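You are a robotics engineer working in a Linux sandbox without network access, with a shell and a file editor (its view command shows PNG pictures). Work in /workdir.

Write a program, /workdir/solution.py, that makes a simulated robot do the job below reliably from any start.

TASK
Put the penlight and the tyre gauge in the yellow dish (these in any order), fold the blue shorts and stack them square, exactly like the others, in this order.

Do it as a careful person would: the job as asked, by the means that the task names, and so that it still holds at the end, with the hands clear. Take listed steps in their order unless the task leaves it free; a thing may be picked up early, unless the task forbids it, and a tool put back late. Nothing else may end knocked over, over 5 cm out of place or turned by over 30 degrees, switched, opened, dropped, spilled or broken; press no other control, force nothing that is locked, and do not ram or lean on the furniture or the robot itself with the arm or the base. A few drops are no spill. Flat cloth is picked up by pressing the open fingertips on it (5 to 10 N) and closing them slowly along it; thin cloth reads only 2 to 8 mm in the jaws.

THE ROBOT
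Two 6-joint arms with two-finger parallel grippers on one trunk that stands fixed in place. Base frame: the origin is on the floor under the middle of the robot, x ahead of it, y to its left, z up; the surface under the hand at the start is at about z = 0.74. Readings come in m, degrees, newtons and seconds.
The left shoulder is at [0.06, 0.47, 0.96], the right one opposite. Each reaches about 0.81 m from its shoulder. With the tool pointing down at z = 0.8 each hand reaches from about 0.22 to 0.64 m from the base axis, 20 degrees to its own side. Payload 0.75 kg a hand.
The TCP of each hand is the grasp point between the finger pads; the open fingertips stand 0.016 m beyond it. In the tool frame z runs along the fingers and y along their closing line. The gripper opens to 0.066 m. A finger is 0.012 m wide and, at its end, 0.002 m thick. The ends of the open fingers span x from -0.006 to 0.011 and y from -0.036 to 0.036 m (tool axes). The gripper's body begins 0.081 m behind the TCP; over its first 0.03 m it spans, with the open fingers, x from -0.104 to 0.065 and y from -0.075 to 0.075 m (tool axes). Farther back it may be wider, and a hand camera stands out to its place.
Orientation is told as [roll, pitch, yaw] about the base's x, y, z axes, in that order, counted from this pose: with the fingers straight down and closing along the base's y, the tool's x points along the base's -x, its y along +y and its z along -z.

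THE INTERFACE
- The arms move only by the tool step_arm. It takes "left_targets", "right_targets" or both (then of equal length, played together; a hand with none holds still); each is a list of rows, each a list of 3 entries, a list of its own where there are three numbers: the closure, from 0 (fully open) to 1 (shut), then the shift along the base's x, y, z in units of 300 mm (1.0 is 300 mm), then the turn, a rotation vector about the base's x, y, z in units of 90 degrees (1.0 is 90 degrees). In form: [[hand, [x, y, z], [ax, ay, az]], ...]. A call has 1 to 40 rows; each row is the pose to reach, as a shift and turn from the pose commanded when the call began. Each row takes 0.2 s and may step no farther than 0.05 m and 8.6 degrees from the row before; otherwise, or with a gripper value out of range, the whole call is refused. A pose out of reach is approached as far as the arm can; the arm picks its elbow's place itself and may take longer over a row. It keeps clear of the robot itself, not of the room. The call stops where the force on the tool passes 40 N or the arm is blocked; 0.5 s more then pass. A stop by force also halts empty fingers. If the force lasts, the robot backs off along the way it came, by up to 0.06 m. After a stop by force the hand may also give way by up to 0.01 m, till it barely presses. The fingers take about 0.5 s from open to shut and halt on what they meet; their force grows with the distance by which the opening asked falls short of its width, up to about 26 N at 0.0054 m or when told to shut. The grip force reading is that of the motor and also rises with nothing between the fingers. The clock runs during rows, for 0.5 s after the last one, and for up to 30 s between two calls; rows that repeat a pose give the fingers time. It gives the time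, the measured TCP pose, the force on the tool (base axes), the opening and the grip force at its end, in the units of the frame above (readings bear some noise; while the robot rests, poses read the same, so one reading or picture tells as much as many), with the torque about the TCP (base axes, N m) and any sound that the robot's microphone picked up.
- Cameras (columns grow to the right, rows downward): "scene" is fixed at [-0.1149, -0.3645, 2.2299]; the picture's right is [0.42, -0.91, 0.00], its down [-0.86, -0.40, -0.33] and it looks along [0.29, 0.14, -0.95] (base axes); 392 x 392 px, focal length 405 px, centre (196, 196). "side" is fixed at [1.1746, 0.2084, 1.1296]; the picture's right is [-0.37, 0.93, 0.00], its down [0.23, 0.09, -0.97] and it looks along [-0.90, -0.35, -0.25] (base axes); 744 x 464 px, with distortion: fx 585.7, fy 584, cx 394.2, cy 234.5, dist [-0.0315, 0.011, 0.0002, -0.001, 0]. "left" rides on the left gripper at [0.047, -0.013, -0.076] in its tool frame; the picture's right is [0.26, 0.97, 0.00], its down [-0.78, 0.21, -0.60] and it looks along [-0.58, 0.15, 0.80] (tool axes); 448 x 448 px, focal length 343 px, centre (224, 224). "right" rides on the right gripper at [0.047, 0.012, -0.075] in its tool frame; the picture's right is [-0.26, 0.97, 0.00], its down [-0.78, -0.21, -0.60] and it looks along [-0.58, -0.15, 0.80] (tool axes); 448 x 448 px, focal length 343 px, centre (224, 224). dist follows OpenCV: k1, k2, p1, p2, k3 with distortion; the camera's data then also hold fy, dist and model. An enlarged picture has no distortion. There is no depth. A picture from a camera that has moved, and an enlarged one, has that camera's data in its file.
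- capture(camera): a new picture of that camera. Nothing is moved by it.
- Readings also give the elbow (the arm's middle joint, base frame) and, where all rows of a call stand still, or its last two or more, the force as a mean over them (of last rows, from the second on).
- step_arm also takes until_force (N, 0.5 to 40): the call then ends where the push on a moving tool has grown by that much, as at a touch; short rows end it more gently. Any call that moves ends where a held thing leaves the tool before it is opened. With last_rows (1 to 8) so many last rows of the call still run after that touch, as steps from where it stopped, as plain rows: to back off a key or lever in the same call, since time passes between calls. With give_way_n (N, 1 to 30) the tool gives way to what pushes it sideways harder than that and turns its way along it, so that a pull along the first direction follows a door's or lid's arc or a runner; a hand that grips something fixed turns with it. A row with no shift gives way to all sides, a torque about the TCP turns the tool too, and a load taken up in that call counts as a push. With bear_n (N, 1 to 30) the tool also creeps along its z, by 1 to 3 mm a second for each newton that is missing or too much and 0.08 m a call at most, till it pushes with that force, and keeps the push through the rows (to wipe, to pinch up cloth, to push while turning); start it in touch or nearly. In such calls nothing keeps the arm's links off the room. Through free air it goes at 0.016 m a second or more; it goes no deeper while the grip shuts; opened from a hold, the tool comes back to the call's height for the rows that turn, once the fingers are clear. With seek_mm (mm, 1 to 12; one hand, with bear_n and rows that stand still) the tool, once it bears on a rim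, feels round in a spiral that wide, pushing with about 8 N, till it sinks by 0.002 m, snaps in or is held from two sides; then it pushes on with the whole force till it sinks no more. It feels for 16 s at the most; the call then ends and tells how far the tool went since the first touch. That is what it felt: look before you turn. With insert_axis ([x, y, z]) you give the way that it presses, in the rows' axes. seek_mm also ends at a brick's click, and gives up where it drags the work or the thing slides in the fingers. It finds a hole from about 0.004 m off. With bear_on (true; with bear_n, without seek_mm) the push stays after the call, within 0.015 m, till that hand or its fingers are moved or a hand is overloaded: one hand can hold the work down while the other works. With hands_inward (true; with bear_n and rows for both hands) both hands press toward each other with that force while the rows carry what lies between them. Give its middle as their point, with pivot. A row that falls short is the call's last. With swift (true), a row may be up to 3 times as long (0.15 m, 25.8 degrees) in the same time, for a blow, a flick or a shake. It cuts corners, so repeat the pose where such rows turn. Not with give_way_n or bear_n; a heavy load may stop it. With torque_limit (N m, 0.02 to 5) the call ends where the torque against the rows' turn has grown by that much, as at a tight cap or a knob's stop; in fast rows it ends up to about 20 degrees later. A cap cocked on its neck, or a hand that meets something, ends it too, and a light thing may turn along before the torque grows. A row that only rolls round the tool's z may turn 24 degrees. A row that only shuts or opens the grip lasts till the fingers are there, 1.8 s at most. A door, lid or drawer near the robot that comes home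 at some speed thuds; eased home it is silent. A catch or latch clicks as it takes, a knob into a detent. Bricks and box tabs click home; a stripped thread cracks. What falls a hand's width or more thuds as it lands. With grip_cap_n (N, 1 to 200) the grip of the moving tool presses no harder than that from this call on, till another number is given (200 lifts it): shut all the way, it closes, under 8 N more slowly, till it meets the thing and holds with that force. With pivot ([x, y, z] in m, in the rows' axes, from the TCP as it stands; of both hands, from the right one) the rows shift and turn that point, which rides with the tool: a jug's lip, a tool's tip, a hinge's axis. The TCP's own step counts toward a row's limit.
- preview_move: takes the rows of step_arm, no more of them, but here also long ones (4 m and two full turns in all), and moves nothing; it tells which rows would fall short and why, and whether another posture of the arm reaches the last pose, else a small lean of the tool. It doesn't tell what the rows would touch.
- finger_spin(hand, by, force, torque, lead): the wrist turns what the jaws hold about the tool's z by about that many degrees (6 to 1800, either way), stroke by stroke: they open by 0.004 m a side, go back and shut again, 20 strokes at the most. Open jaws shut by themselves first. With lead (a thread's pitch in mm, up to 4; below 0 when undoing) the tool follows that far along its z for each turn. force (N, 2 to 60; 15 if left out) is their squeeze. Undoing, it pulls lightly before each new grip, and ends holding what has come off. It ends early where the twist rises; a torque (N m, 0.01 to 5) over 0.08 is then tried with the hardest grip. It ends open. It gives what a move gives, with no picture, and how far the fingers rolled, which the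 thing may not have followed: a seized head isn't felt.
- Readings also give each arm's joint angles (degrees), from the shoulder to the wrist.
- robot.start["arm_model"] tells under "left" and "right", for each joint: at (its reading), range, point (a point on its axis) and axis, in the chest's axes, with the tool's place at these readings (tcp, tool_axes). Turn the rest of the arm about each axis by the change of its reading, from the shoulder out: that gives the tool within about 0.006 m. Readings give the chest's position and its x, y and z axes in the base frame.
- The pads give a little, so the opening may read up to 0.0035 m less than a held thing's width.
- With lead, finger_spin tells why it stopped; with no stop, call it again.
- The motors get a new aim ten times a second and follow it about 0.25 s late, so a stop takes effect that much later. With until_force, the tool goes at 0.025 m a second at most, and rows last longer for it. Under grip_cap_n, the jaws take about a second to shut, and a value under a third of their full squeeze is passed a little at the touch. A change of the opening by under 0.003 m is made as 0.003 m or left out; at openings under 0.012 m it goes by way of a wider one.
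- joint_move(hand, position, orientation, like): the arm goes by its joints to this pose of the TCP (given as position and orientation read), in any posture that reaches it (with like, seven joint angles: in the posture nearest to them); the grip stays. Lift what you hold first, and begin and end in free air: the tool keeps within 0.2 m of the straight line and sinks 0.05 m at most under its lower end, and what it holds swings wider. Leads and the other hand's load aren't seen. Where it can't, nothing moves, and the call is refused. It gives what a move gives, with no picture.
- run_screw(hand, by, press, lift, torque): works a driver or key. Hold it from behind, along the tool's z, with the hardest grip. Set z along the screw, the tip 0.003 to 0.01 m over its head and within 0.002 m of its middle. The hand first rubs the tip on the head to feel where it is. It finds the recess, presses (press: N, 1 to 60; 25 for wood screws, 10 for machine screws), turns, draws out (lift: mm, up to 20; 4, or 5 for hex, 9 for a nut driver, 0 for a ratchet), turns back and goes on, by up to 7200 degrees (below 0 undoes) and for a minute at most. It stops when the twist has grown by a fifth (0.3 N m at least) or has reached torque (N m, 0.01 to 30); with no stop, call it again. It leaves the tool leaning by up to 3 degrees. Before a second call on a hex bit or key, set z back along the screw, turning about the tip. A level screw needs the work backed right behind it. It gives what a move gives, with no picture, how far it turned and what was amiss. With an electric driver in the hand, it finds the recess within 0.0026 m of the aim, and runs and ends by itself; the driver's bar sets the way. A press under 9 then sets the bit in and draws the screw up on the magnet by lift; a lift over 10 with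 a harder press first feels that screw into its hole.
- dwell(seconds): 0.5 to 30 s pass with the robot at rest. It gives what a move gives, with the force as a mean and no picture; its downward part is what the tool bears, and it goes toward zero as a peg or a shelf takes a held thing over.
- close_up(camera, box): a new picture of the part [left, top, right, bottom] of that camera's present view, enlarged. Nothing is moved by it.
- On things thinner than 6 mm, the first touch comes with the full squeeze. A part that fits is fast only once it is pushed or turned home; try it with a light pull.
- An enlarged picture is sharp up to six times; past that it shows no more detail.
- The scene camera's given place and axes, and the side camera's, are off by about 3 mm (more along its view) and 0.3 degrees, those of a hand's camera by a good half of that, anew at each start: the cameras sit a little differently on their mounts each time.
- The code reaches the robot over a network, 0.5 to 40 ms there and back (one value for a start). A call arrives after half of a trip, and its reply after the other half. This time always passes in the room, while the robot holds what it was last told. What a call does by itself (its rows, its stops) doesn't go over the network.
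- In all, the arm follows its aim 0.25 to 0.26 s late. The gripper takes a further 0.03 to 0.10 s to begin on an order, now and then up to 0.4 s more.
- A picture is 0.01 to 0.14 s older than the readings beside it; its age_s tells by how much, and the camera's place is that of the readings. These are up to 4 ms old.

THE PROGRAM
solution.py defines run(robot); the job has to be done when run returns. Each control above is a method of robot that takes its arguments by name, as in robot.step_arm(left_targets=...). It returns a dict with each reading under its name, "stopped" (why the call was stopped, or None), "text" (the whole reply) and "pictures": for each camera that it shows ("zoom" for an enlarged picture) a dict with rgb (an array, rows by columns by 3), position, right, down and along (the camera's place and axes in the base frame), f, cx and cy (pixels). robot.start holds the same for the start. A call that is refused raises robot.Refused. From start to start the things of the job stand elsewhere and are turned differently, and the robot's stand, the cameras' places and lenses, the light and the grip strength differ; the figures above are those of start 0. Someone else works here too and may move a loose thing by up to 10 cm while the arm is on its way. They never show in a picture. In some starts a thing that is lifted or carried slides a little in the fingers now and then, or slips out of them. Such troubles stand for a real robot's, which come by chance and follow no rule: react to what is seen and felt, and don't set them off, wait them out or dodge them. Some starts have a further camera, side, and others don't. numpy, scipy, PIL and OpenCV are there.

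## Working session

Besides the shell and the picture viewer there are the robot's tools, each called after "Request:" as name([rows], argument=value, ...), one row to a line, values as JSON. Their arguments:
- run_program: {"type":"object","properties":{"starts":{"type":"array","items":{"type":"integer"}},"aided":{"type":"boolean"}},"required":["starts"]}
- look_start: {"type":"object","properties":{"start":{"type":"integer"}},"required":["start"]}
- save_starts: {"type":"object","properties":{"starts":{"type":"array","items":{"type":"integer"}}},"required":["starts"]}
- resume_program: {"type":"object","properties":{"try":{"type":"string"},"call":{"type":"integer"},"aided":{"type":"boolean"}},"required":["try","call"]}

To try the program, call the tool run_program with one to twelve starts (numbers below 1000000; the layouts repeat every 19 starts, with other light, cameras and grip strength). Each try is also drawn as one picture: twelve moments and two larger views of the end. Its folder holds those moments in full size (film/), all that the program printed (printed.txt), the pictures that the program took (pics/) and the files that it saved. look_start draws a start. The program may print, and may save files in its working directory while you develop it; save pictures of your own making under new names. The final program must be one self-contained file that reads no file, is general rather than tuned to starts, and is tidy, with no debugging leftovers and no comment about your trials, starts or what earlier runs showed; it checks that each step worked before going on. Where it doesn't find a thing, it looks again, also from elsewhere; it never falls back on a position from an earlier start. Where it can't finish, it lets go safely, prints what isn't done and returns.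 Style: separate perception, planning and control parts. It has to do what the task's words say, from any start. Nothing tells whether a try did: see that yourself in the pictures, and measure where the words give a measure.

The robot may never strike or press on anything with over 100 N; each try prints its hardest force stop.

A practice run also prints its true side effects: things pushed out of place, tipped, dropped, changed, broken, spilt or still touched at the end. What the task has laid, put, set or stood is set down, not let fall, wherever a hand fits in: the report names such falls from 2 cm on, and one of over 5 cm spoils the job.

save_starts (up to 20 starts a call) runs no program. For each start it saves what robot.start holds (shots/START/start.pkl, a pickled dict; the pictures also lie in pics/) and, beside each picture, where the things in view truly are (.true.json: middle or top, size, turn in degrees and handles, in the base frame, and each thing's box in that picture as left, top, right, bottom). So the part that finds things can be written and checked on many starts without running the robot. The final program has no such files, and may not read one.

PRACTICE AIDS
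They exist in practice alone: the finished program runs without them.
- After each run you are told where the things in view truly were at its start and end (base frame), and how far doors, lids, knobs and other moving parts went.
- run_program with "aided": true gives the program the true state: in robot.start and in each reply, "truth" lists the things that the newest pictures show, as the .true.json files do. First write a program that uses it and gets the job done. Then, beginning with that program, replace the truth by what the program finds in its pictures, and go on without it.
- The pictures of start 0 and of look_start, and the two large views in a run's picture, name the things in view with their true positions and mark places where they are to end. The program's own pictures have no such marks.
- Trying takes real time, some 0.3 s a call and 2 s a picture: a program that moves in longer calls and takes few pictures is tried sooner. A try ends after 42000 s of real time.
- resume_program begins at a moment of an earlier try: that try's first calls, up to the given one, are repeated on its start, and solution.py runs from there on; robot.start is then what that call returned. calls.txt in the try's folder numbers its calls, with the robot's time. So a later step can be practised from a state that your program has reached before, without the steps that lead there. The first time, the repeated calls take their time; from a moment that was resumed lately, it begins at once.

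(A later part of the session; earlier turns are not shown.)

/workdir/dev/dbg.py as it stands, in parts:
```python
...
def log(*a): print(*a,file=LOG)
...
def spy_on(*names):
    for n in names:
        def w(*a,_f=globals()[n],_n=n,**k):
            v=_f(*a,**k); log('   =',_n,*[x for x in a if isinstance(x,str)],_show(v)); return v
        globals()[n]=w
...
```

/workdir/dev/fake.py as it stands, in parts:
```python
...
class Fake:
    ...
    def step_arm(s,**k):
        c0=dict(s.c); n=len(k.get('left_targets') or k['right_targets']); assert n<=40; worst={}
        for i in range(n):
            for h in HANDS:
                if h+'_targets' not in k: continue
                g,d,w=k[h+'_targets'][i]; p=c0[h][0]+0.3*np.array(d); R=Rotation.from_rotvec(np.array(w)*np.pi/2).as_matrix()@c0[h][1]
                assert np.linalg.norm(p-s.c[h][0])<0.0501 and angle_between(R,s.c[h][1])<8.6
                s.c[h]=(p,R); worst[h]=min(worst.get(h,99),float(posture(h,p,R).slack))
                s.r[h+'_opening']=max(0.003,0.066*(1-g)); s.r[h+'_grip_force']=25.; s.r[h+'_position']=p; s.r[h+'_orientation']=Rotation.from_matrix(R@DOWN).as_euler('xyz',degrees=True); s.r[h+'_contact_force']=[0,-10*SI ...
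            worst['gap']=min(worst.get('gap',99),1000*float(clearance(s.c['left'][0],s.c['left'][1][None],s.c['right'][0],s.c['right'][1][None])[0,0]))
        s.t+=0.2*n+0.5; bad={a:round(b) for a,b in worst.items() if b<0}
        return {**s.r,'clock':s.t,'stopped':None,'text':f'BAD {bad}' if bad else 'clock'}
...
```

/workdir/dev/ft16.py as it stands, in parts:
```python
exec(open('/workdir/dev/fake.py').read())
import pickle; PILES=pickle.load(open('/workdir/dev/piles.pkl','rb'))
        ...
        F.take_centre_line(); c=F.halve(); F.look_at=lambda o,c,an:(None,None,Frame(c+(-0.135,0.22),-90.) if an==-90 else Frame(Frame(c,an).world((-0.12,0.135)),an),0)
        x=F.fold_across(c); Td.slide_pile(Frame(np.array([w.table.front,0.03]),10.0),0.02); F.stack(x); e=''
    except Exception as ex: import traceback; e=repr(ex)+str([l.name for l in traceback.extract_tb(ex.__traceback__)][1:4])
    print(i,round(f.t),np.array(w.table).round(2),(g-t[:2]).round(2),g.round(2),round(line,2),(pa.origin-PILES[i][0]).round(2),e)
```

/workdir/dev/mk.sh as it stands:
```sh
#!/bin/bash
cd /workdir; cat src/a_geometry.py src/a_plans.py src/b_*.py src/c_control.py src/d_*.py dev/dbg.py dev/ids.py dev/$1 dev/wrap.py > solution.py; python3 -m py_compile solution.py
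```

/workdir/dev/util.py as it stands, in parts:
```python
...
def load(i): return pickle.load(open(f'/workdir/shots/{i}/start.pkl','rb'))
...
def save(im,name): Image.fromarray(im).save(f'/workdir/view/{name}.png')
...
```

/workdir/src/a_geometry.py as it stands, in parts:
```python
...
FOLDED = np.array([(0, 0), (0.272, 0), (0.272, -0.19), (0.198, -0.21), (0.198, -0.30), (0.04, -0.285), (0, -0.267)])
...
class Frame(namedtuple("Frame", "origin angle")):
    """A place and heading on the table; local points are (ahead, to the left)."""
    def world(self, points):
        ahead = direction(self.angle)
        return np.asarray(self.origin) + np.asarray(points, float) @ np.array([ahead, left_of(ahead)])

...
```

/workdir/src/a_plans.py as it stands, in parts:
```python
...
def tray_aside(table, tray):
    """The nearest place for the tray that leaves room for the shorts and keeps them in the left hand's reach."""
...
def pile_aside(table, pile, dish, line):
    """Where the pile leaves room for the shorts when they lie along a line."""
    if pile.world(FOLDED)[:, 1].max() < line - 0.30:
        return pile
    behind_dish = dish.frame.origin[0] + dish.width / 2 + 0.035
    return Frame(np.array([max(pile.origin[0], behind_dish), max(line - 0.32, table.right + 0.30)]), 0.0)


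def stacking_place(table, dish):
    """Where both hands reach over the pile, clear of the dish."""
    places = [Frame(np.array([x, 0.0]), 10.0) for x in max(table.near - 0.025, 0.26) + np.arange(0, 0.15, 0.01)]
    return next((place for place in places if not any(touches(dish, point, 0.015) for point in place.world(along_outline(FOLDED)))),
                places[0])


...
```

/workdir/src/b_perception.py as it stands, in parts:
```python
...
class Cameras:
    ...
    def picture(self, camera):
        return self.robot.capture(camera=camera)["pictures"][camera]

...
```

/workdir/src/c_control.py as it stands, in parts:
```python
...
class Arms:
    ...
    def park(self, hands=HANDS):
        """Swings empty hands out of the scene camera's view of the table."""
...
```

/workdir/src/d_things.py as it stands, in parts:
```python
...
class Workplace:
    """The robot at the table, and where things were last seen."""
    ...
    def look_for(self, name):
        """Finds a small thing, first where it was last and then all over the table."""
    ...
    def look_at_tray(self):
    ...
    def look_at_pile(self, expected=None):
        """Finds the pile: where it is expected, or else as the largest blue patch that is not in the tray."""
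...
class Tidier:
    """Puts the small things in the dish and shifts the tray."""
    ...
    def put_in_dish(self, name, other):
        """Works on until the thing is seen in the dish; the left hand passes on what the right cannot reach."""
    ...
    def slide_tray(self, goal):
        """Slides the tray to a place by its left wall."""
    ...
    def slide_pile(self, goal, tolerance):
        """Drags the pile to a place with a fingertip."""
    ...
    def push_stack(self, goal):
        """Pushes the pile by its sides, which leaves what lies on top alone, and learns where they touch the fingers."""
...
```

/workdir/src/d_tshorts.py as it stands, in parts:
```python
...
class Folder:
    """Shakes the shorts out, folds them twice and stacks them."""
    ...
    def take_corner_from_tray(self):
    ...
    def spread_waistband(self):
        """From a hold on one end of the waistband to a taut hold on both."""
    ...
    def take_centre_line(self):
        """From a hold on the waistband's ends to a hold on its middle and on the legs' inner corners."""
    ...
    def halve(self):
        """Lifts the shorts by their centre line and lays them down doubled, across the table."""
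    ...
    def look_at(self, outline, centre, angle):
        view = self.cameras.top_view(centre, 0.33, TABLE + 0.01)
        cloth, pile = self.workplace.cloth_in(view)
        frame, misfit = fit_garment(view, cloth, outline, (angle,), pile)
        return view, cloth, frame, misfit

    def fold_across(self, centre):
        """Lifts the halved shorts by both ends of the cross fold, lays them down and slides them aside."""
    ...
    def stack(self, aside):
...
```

```bash
cd /workdir && cat > dev/e17.py <<'EOF'
spy_on('tip_near','inner_hem_corners','fit_garment','far_edge','plan_drag','plan_push')
def main(r):
    w=Workplace(r); t=Tidier(w); log('TABLE',w.table,w.warmth); home=w.look_at_tray(); pile_home=w.look_at_pile()
    t.put_in_dish('penlight','tyre gauge'); t.put_in_dish('tyre gauge','penlight')
    log('STAGE room'); t.slide_tray(tray_aside(w.table,w.look_at_tray())); dish=w.look_for('dish')
    line=float(np.clip(dish.frame.origin[1]+0.40,-0.03,0.05)); t.slide_pile(pile_aside(w.table,w.pile,dish,line),0.03)
    f=Folder(w,line); log('STAGE corner'); f.take_corner_from_tray(); f.spread_waistband(); log('STAGE hung')
    f.take_centre_line(); log('STAGE line'); c=f.halve(); log('STAGE halved')
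    aside=f.fold_across(c); log('STAGE packed',aside); f.look_at(FOLDED,aside.world((0.1,0)),8)
    t.slide_pile(stacking_place(w.table,dish),0.02); log('STAGE fetched')
    f.stack(aside); log('STAGE stacked')
    if 'side' in r.start['pictures']: w.cameras.picture('side')
    w.look_at_pile(); log('STAGE push',pile_home); t.push_stack(pile_home); log('STAGE pushed'); w.look_at_pile(); t.slide_tray(home.frame.origin); w.arms.park()
EOF
python3 - <<'EOF'
import re
s=open('/workdir/dev/dbg.py').read()
s=s.replace("    log(o)\n    for l in","    log(o)\n    if not ok:\n        for h in rows[0]: log('    joints',h,s.readings.get(h+'_joint angles') or s.readings.get(h+'_joint_angles'))\n    for l in")
open('/workdir/dev/dbg.py','w').write(s)
s=open('/workdir/dev/fake.py').read()
s=s.replace("max(0.003,0.066*(1-g))","max(0.005,0.066*(1-g))")
open('/workdir/dev/fake.py','w').write(s)
s=open('/workdir/dev/ft16.py').read()
s=s.replace("Td.slide_pile(Frame(np.array([w.table.front,0.03]),10.0),0.02); F.stack(x); e=''","Td.slide_pile(stacking_place(w.table,dish),0.02); F.stack(x); e=''")
open('/workdir/dev/ft17.py','w').write(s)
EOF
dev/mk.sh e17.py && time python3 dev/ft17.py; grep -B1 BAD /tmp/fk/log.txt | cut -c1-200 | head -40; grep -n "joint" runs/024_start58/calls.txt | head -3; python3 -c "
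import pickle; d=pickle.load(open('/workdir/shots/0/start.pkl','rb')); print(list(d))"
```

```text
0 178 [ 0.24  0.47 -0.93  0.26] [0.15 0.24] [0.69 0.35] -0.03 [0. 0.] 
1 184 [ 0.19  0.82 -0.6   0.26] [0.   0.04] [0.53 0.55] 0.05 [ 0.   -0.17] 
2 170 [ 0.33  0.77 -0.56  0.36] [0.   0.13] [0.66 0.55] 0.03 [ 0.   -0.03] 
3 177 [ 0.18  0.6  -0.82  0.26] [0.23 0.18] [0.74 0.44] -0.03 [0. 0.] 
4 188 [ 0.28  0.71 -0.72  0.31] [0.   0.08] [0.6  0.56] -0.02 [ 0.   -0.06] 
5 185 [ 0.18  0.72 -0.68  0.26] [0.   0.08] [0.49 0.55] -0.02 [ 0.04 -0.12] 
6 177 [ 0.19  0.59 -0.82  0.26] [0.26 0.14] [0.74 0.41] -0.03 [0. 0.] 
7 178 [ 0.28  0.62 -0.82  0.31] [0.13 0.08] [0.75 0.38] -0.03 [0. 0.] 
8 187 [ 0.34  0.76 -0.66  0.36] [0.   0.07] [0.64 0.55] 0.03 [ 0.   -0.09] 
9 185 [ 0.18  0.7  -0.72  0.26] [0.06 0.07] [0.56 0.55] -0.02 [ 0.  -0.2] 
10 178 [ 0.26  0.61 -0.83  0.29] [0.18 0.06] [0.76 0.43] -0.03 [0. 0.] 
11 176 [ 0.18  0.55 -0.86  0.26] [0.21 0.09] [0.73 0.4 ] -0.03 [0. 0.] 
12 188 [ 0.23  0.66 -0.77  0.26] [0.14 0.1 ] [0.72 0.5 ] -0.03 [ 0.   -0.09] 
13 188 [ 0.33  0.76 -0.66  0.35] [0.   0.08] [0.64 0.55] 0.03 [ 0.   -0.18] 
14 177 [ 0.23  0.56 -0.86  0.26] [0.19 0.18] [0.69 0.39] -0.03 [0. 0.] 
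15 187 [ 0.28  0.72 -0.71  0.31] [0.   0.08] [0.61 0.55] -0.02 [ 0.   -0.05] 
16 176 [ 0.25  0.66 -0.77  0.27] [0.18 0.13] [0.75 0.46] -0.03 [0. 0.] 
17 190 [ 0.23  0.56 -0.81  0.26] [0.18 0.19] [0.74 0.42] -0.03 [ 0.   -0.04] 
18 178 [ 0.18  0.5  -0.92  0.26] [0.22 0.09] [0.69 0.36] -0.03 [0. 0.] 
#11 [15.3 rt24] withdraw<let_go | l [0.634 0.665 0.884] e[0 0 0] F[  0 -10  12] o0.030000000000000002 g25 y0 t4
    >> BAD {'left': -1}
--
#11 [15.7 rt38] withdraw<let_go | l [0.645 0.666 0.883] e[0 0 0] F[  0 -10  12] o0.030000000000000002 g25 y-6 t8
    >> BAD {'left': -1}
['stopped', 'text', 'clock', 'left_position', 'left_orientation', 'left_contact_force', 'left_wrist_torque', 'left_opening', 'left_grip_force', 'left_joint angles', 'left_elbow', 'right_position', 'right_orientation', 'right_contact_force', 'right_wrist_torque', 'right_opening', 'right_grip_force', 'right_joint angles', 'right_elbow', 'chest position', 'chest axes', 'pictures', 'arm_model']
real	0m57.122s
user	0m55.753s
sys	0m1.391s
```

Request:
run_program(starts=[76,77,78,80,81,83,84,85,88,89,91,94], aided=true)

```text
start 76: the program ran to its end; ended at 513 s after 334 calls; force stops 1, the hardest at 41 N; side effects: none; picture: runs/025_start76/film.png
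truly, at the start (base frame, m): penlight middle [0.282, 0.1, 0.751], turned -90.0 degrees; yellow dish inside top [0.32, -0.67, 0.744], turned -90.0 degrees; tyre gauge middle [0.343, 0.278, 0.749], turned -22.0 degrees; blue shorts middle [0.521, 0.103, 0.777], its own corners (two of the hem, then the upper outer ends) [[0.509, 0.058, 0.745], [0.639, 0.064, 0.745], [0.64, 0.168, 0.75], [0.493, 0.197, 0.746]], the middle of its top edge [0.597, 0.122, 0.745], 18% lying open; grey laundry tray middle [0.542, 0.109, 0.762], turned -1.0 degrees
truly, at the end (base frame, m): penlight middle [0.305, -0.657, 0.755], turned 92.0 degrees; yellow dish inside top [0.32, -0.67, 0.744], turned -90.0 degrees; tyre gauge middle [0.339, -0.662, 0.753], turned 92.0 degrees; blue shorts middle [0.657, -0.553, 0.773], its own corners (two of the hem, then the upper outer ends) [[0.804, -0.365, 0.742], [0.71, -0.784, 0.788], [0.721, -0.751, 0.79], [0.812, -0.416, 0.757]], the middle of its top edge [0.761, -0.571, 0.781], 44% lying open; yellow dish middle [0.32, -0.67, 0.752], turned -90.0 degrees

start 77: the program ran to its end; ended at 583 s after 383 calls; force stops 0; side effects: none; picture: runs/025_start77/film.png
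truly, at the start (base frame, m): penlight middle [0.301, 0.319, 0.751], turned 115.0 degrees; yellow dish inside top [0.27, -0.32, 0.744], turned -90.0 degrees; tyre gauge middle [0.29, 0.574, 0.749], turned 156.0 degrees; blue shorts middle [0.513, 0.505, 0.777], its own corners (two of the hem, then the upper outer ends) [[0.5, 0.46, 0.745], [0.63, 0.462, 0.745], [0.635, 0.566, 0.75], [0.488, 0.6, 0.746]], the middle of its top edge [0.59, 0.521, 0.745], 18% lying open; grey laundry tray middle [0.534, 0.51, 0.762], turned -3.0 degrees; folded blue shorts middle [0.534, -0.274, 0.764], turned -92.0 degrees; folded blue shorts middle [0.525, -0.272, 0.748], turned -95.0 degrees; yellow dish middle [0.27, -0.32, 0.752], turned -90.0 degrees
truly, at the end (base frame, m): penlight middle [0.256, -0.313, 0.755], turned 82.0 degrees; yellow dish inside top [0.273, -0.321, 0.744], turned -89.0 degrees; tyre gauge middle [0.291, -0.309, 0.753], turned 84.0 degrees; blue shorts middle [0.561, -0.175, 0.773], its own corners (two of the hem, then the upper outer ends) [[0.694, -0.038, 0.742], [0.562, -0.401, 0.775], [0.654, -0.321, 0.81], [0.721, -0.002, 0.745]], the middle of its top edge [0.695, -0.176, 0.778], 42% lying open

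start 78: the program ran to its end; ended at 239 s after 188 calls; force stops 1, the hardest at 52 N; side effects: work shorts pile was pushed out of place; picture: runs/025_start78/film.png
truly, at the start (base frame, m): penlight middle [0.461, 0.478, 0.751], turned 80.0 degrees; yellow dish inside top [0.42, -0.37, 0.744], turned -90.0 degrees; tyre gauge middle [0.399, 0.481, 0.749], turned -108.0 degrees; blue shorts middle [0.644, 0.415, 0.777], its own corners (two of the hem, then the upper outer ends) [[0.632, 0.37, 0.745], [0.762, 0.375, 0.745], [0.764, 0.48, 0.75], [0.617, 0.51, 0.746]], the middle of its top edge [0.72, 0.434, 0.745], 18% lying open
truly, at the end (base frame, m): penlight middle [0.396, -0.377, 0.755], turned -92.0 degrees; yellow dish inside top [0.419, -0.37, 0.744], turned -90.0 degrees; tyre gauge middle [0.434, -0.36, 0.753], turned 87.0 degrees; blue shorts middle [0.521, 0.02, 0.751], its own corners (two of the hem, then the upper outer ends) [[0.356, 0.209, 0.742], [0.395, -0.184, 0.742], [0.694, -0.155, 0.75], [0.693, 0.169, 0.747]], the middle of its top edge [0.671, 0.006, 0.742], 62% lying open; yellow dish middle [0.419, -0.37, 0.752], turned -90.0 degrees
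ERR Setback('the shorts do not lie flat')

start 80: the program ran to its end; ended at 382 s after 276 calls; force stops 0; side effects: work shorts pile was pushed out of place; picture: runs/025_start80/film.png
truly, at the start (base frame, m): penlight middle [0.353, 0.516, 0.751], turned 118.0 degrees; yellow dish inside top [0.37, -0.42, 0.744], turned -90.0 degrees; tyre gauge middle [0.527, 0.224, 0.749], turned -26.0 degrees; blue shorts middle [0.59, 0.456, 0.777], its own corners (two of the hem, then the upper outer ends) [[0.587, 0.41, 0.745], [0.714, 0.441, 0.745], [0.694, 0.544, 0.75], [0.544, 0.543, 0.746]], the middle of its top edge [0.661, 0.489, 0.745], 18% lying open; grey laundry tray middle [0.609, 0.466, 0.762], turned 10.0 degrees
truly, at the end (base frame, m): penlight middle [0.344, -0.404, 0.755], turned 90.0 degrees; yellow dish inside top [0.369, -0.42, 0.744], turned -90.0 degrees; tyre gauge middle [0.378, -0.42, 0.753], turned -87.0 degrees; blue shorts middle [0.388, -0.102, 0.783], its own corners (two of the hem, then the upper outer ends) [[0.506, -0.214, 0.786], [0.49, -0.274, 0.784], [0.529, -0.157, 0.79], [0.531, -0.055, 0.788]], the middle of its top edge [0.489, 0.018, 0.786], 32% lying open
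ERR Setback('the pile does not get back to its place')

start 81: the program ran to its end; ended at 546 s after 390 calls; force stops 2, the hardest at 56 N; side effects: none; picture: runs/025_start81/film.png
truly, at the start (base frame, m): penlight middle [0.288, 0.385, 0.751], turned 64.0 degrees; yellow dish inside top [0.27, -0.42, 0.744], turned -90.0 degrees; tyre gauge middle [0.374, 0.292, 0.749], turned 168.0 degrees; blue shorts middle [0.468, 0.465, 0.777], its own corners (two of the hem, then the upper outer ends) [[0.458, 0.42, 0.745], [0.588, 0.431, 0.745], [0.585, 0.535, 0.75], [0.437, 0.558, 0.746]], the middle of its top edge [0.543, 0.487, 0.745], 18% lying open; grey laundry tray middle [0.489, 0.472, 0.762], turned 1.0 degrees; folded blue shorts middle [0.504, -0.313, 0.764], turned -65.0 degrees; folded blue shorts middle [0.487, -0.301, 0.748], turned -68.0 degrees
truly, at the end (base frame, m): penlight middle [0.241, -0.423, 0.755], turned 82.0 degrees; yellow dish inside top [0.259, -0.436, 0.744], turned -92.0 degrees; tyre gauge middle [0.275, -0.424, 0.753], turned 83.0 degrees; blue shorts middle [0.505, -0.293, 0.783], its own corners (two of the hem, then the upper outer ends) [[0.661, -0.212, 0.742], [0.572, -0.448, 0.748], [0.616, -0.38, 0.801], [0.645, -0.287, 0.785]], the middle of its top edge [0.61, -0.323, 0.79], 37% lying open; yellow dish middle [0.259, -0.436, 0.752], turned -92.0 degrees

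start 83: the program ran to its end; ended at 451 s after 313 calls; force stops 1, the hardest at 46 N; side effects: none; picture: runs/025_start83/film.png
truly, at the start (base frame, m): penlight middle [0.384, 0.471, 0.751], turned -126.0 degrees; yellow dish inside top [0.37, -0.52, 0.744], turned -90.0 degrees; tyre gauge middle [0.381, 0.287, 0.749], turned 149.0 degrees; blue shorts middle [0.6, 0.296, 0.777], its own corners (two of the hem, then the upper outer ends) [[0.58, 0.254, 0.745], [0.709, 0.236, 0.745], [0.73, 0.338, 0.75], [0.59, 0.394, 0.746]], the middle of its top edge [0.678, 0.3, 0.745], 18% lying open; grey laundry tray middle [0.621, 0.298, 0.762], turned -12.0 degrees
truly, at the end (base frame, m): penlight middle [0.351, -0.541, 0.755], turned -87.0 degrees; yellow dish inside top [0.37, -0.52, 0.744], turned -90.0 degrees; tyre gauge middle [0.386, -0.537, 0.753], turned -87.0 degrees; blue shorts middle [0.577, -0.531, 0.782], its own corners (two of the hem, then the upper outer ends) [[0.665, -0.658, 0.785], [0.623, -0.683, 0.784], [0.719, -0.585, 0.811], [0.735, -0.589, 0.783]], the middle of its top edge [0.739, -0.435, 0.795], 31% lying open; yellow dish middle [0.37, -0.52, 0.752], turned -90.0 degrees

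start 84: the program ran to its end; ended at 553 s after 354 calls; force stops 8, the hardest at 65 N; side effects: work shorts pile was pushed out of place; picture: runs/025_start84/film.png
truly, at the start (base frame, m): penlight middle [0.439, 0.425, 0.751], turned 111.0 degrees; yellow dish inside top [0.42, -0.37, 0.744], turned -90.0 degrees; tyre gauge middle [0.399, 0.305, 0.749], turned 105.0 degrees; blue shorts middle [0.621, 0.473, 0.777], its own corners (two of the hem, then the upper outer ends) [[0.609, 0.428, 0.745], [0.74, 0.432, 0.745], [0.742, 0.537, 0.75], [0.594, 0.567, 0.746]], the middle of its top edge [0.697, 0.49, 0.745], 18% lying open
truly, at the end (base frame, m): penlight middle [0.392, -0.366, 0.755], turned 90.0 degrees; yellow dish inside top [0.416, -0.375, 0.744], turned -87.0 degrees; tyre gauge middle [0.426, -0.366, 0.753], turned 90.0 degrees; blue shorts middle [0.751, -0.354, 0.779], its own corners (two of the hem, then the upper outer ends) [[0.782, -0.546, 0.772], [0.854, -0.49, 0.773], [0.909, -0.353, 0.788], [0.795, -0.144, 0.745]], the middle of its top edge [0.84, -0.198, 0.775], 36% lying open
ERR Setback('the pile does not get back to its place')

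start 85: the program ran to its end; ended at 302 s after 206 calls; force stops 0; side effects: work shorts pile was pushed out of place; work shorts is still touched; picture: runs/025_start85/film.png
truly, at the start (base frame, m): penlight middle [0.248, 0.442, 0.751], turned -69.0 degrees; yellow dish inside top [0.27, -0.42, 0.744], turned -90.0 degrees; tyre gauge middle [0.27, 0.209, 0.749], turned -80.0 degrees; blue shorts middle [0.475, 0.473, 0.777], its own corners (two of the hem, then the upper outer ends) [[0.458, 0.43, 0.745], [0.588, 0.419, 0.745], [0.603, 0.522, 0.75], [0.46, 0.57, 0.746]], the middle of its top edge [0.553, 0.482, 0.745], 18% lying open; grey laundry tray middle [0.497, 0.476, 0.762], turned -9.0 degrees
truly, at the end (base frame, m): penlight middle [0.254, -0.426, 0.755], turned -88.0 degrees; yellow dish inside top [0.271, -0.42, 0.744], turned -90.0 degrees; tyre gauge middle [0.287, -0.419, 0.753], turned -89.0 degrees; blue shorts middle [0.353, 0.017, 0.805], its own corners (two of the hem, then the upper outer ends) [[0.334, 0.16, 0.827], [0.366, -0.116, 0.741], [0.386, -0.208, 0.749], [0.406, 0.134, 0.746]], the middle of its top edge [0.432, -0.042, 0.746], 22% lying open; yellow dish middle [0.271, -0.42, 0.752], turned -90.0 degrees
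ERR Setback('the waistband is not found')

start 88: the program ran to its end; ended at 271 s after 214 calls; force stops 0; side effects: work shorts pile was pushed out of place; picture: runs/025_start88/film.png
truly, at the start (base frame, m): penlight middle [0.297, 0.483, 0.751], turned 156.0 degrees; yellow dish inside top [0.32, -0.47, 0.744], turned -90.0 degrees; tyre gauge middle [0.33, 0.408, 0.749], turned -32.0 degrees; blue shorts middle [0.556, 0.4, 0.777], its own corners (two of the hem, then the upper outer ends) [[0.535, 0.359, 0.745], [0.663, 0.337, 0.745], [0.687, 0.438, 0.75], [0.549, 0.498, 0.746]], the middle of its top edge [0.634, 0.402, 0.745], 18% lying open; grey laundry tray middle [0.577, 0.402, 0.762], turned -14.0 degrees
truly, at the end (base frame, m): penlight middle [0.301, -0.449, 0.755], turned 80.0 degrees; yellow dish inside top [0.32, -0.47, 0.744], turned -90.0 degrees; tyre gauge middle [0.333, -0.461, 0.753], turned -93.0 degrees; blue shorts middle [0.418, 0.006, 0.749], its own corners (two of the hem, then the upper outer ends) [[0.488, -0.166, 0.756], [0.496, -0.17, 0.742], [0.561, 0.191, 0.76], [0.256, 0.218, 0.742]], the middle of its top edge [0.397, 0.215, 0.742], 58% lying open; yellow dish middle [0.32, -0.47, 0.752], turned -90.0 degrees
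ERR Setback('the shorts are not halved neatly')

start 89: the program ran to its end; ended at 436 s after 274 calls; force stops 0; side effects: work shorts pile was pushed out of place; work shorts is still touched; picture: runs/025_start89/film.png
truly, at the start (base frame, m): penlight middle [0.425, 0.517, 0.751], turned -106.0 degrees; yellow dish inside top [0.42, -0.37, 0.744], turned -90.0 degrees; tyre gauge middle [0.37, 0.393, 0.749], turned 66.0 degrees; blue shorts middle [0.624, 0.47, 0.777], its own corners (two of the hem, then the upper outer ends) [[0.609, 0.426, 0.745], [0.74, 0.422, 0.745], [0.748, 0.526, 0.75], [0.603, 0.566, 0.746]], the middle of its top edge [0.701, 0.483, 0.745], 18% lying open; yellow dish middle [0.42, -0.37, 0.752], turned -90.0 degrees; folded blue shorts middle [0.681, -0.302, 0.764], turned -103.0 degrees; grey laundry tray middle [0.645, 0.475, 0.762], turned -6.0 degrees
truly, at the end (base frame, m): penlight middle [0.392, -0.369, 0.755], turned 93.0 degrees; yellow dish inside top [0.412, -0.369, 0.744], turned -84.0 degrees; tyre gauge middle [0.427, -0.379, 0.753], turned -85.0 degrees; blue shorts middle [0.459, 0.256, 0.753], its own corners (two of the hem, then the upper outer ends) [[0.559, 0.153, 0.747], [0.535, 0.157, 0.741], [0.584, 0.223, 0.787], [0.611, 0.254, 0.745]], the middle of its top edge [0.619, 0.347, 0.757], 29% lying open; folded blue shorts middle [0.465, -0.127, 0.748], turned -81.0 degrees; folded blue shorts middle [0.47, -0.131, 0.764], turned -79.0 degrees; grey laundry tray middle [0.641, 0.549, 0.762], turned -9.0 degrees
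ERR Setback('the pack is not caught')

start 91: the program ran to its end; ended at 273 s after 217 calls; force stops 0; side effects: work shorts pile was pushed out of place; picture: runs/025_start91/film.png
truly, at the start (base frame, m): penlight middle [0.379, 0.395, 0.751], turned -77.0 degrees; yellow dish inside top [0.37, -0.42, 0.744], turned -90.0 degrees; tyre gauge middle [0.548, 0.2, 0.749], turned -18.0 degrees; blue shorts middle [0.594, 0.459, 0.777], its own corners (two of the hem, then the upper outer ends) [[0.583, 0.414, 0.745], [0.714, 0.424, 0.745], [0.711, 0.529, 0.75], [0.563, 0.553, 0.746]], the middle of its top edge [0.669, 0.481, 0.745], 18% lying open; grey laundry tray middle [0.614, 0.466, 0.762], turned 1.0 degrees
truly, at the end (base frame, m): penlight middle [0.351, -0.41, 0.755], turned -96.0 degrees; yellow dish inside top [0.372, -0.42, 0.744], turned -90.0 degrees; tyre gauge middle [0.385, -0.404, 0.753], turned -101.0 degrees; blue shorts middle [0.453, 0.004, 0.748], its own corners (two of the hem, then the upper outer ends) [[0.507, 0.003, 0.741], [0.461, -0.3, 0.742], [0.618, 0.108, 0.763], [0.321, 0.272, 0.742]], the middle of its top edge [0.469, 0.19, 0.746], 56% lying open
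ERR Setback('the shorts are not halved neatly')

start 94: the program ran to its end; ended at 336 s after 236 calls; force stops 0; side effects: work shorts pile was pushed out of place; work shorts is still touched; picture: runs/025_start94/film.png
truly, at the start (base frame, m): penlight middle [0.245, 0.14, 0.751], turned 156.0 degrees; yellow dish inside top [0.27, -0.62, 0.744], turned -90.0 degrees; tyre gauge middle [0.244, 0.372, 0.749], turned 61.0 degrees; blue shorts middle [0.448, 0.265, 0.777], its own corners (two of the hem, then the upper outer ends) [[0.432, 0.221, 0.745], [0.563, 0.217, 0.745], [0.572, 0.321, 0.75], [0.427, 0.361, 0.746]], the middle of its top edge [0.525, 0.278, 0.745], 18% lying open; grey laundry tray middle [0.469, 0.269, 0.762], turned -6.0 degrees
truly, at the end (base frame, m): penlight middle [0.254, -0.628, 0.755], turned -83.0 degrees; yellow dish inside top [0.271, -0.62, 0.744], turned -90.0 degrees; tyre gauge middle [0.289, -0.62, 0.753], turned 95.0 degrees; blue shorts middle [0.357, 0.265, 0.757], its own corners (two of the hem, then the upper outer ends) [[0.422, 0.347, 0.742], [0.371, 0.1, 0.743], [0.456, 0.152, 0.743], [0.502, 0.271, 0.746]], the middle of its top edge [0.494, 0.308, 0.783], 30% lying open; folded blue shorts middle [0.415, -0.121, 0.748], turned -84.0 degrees; folded blue shorts middle [0.421, -0.123, 0.764], turned -82.0 degrees; grey laundry tray middle [0.697, 0.352, 0.762], turned -12.0 degrees
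ERR Setback('the pack is not caught')
```

```bash
cd /workdir && ls runs | tail -13 && python3 dev/stages.py 025 230 7 hung:zoom:1 hung:zoom:2 halved:zoom:0 packed:zoom:0 fetched:zoom:0 fetched:zoom:-1 pushed:zoom:0 && python3 -c "
from PIL import Image; im=Image.open('/workdir/view/a.png'); print(im.size); w,h=im.size
im.crop((0,0,w,h//2)).save('/workdir/view/a1.png'); im.crop((0,h//2,w,h)).save('/workdir/view/a2.png')"
```

```text
024_start75
025_start76
025_start77
025_start78
025_start80
025_start81
025_start83
025_start84
025_start85
025_start88
025_start89
025_start91
025_start94
(1610, 2530)
```

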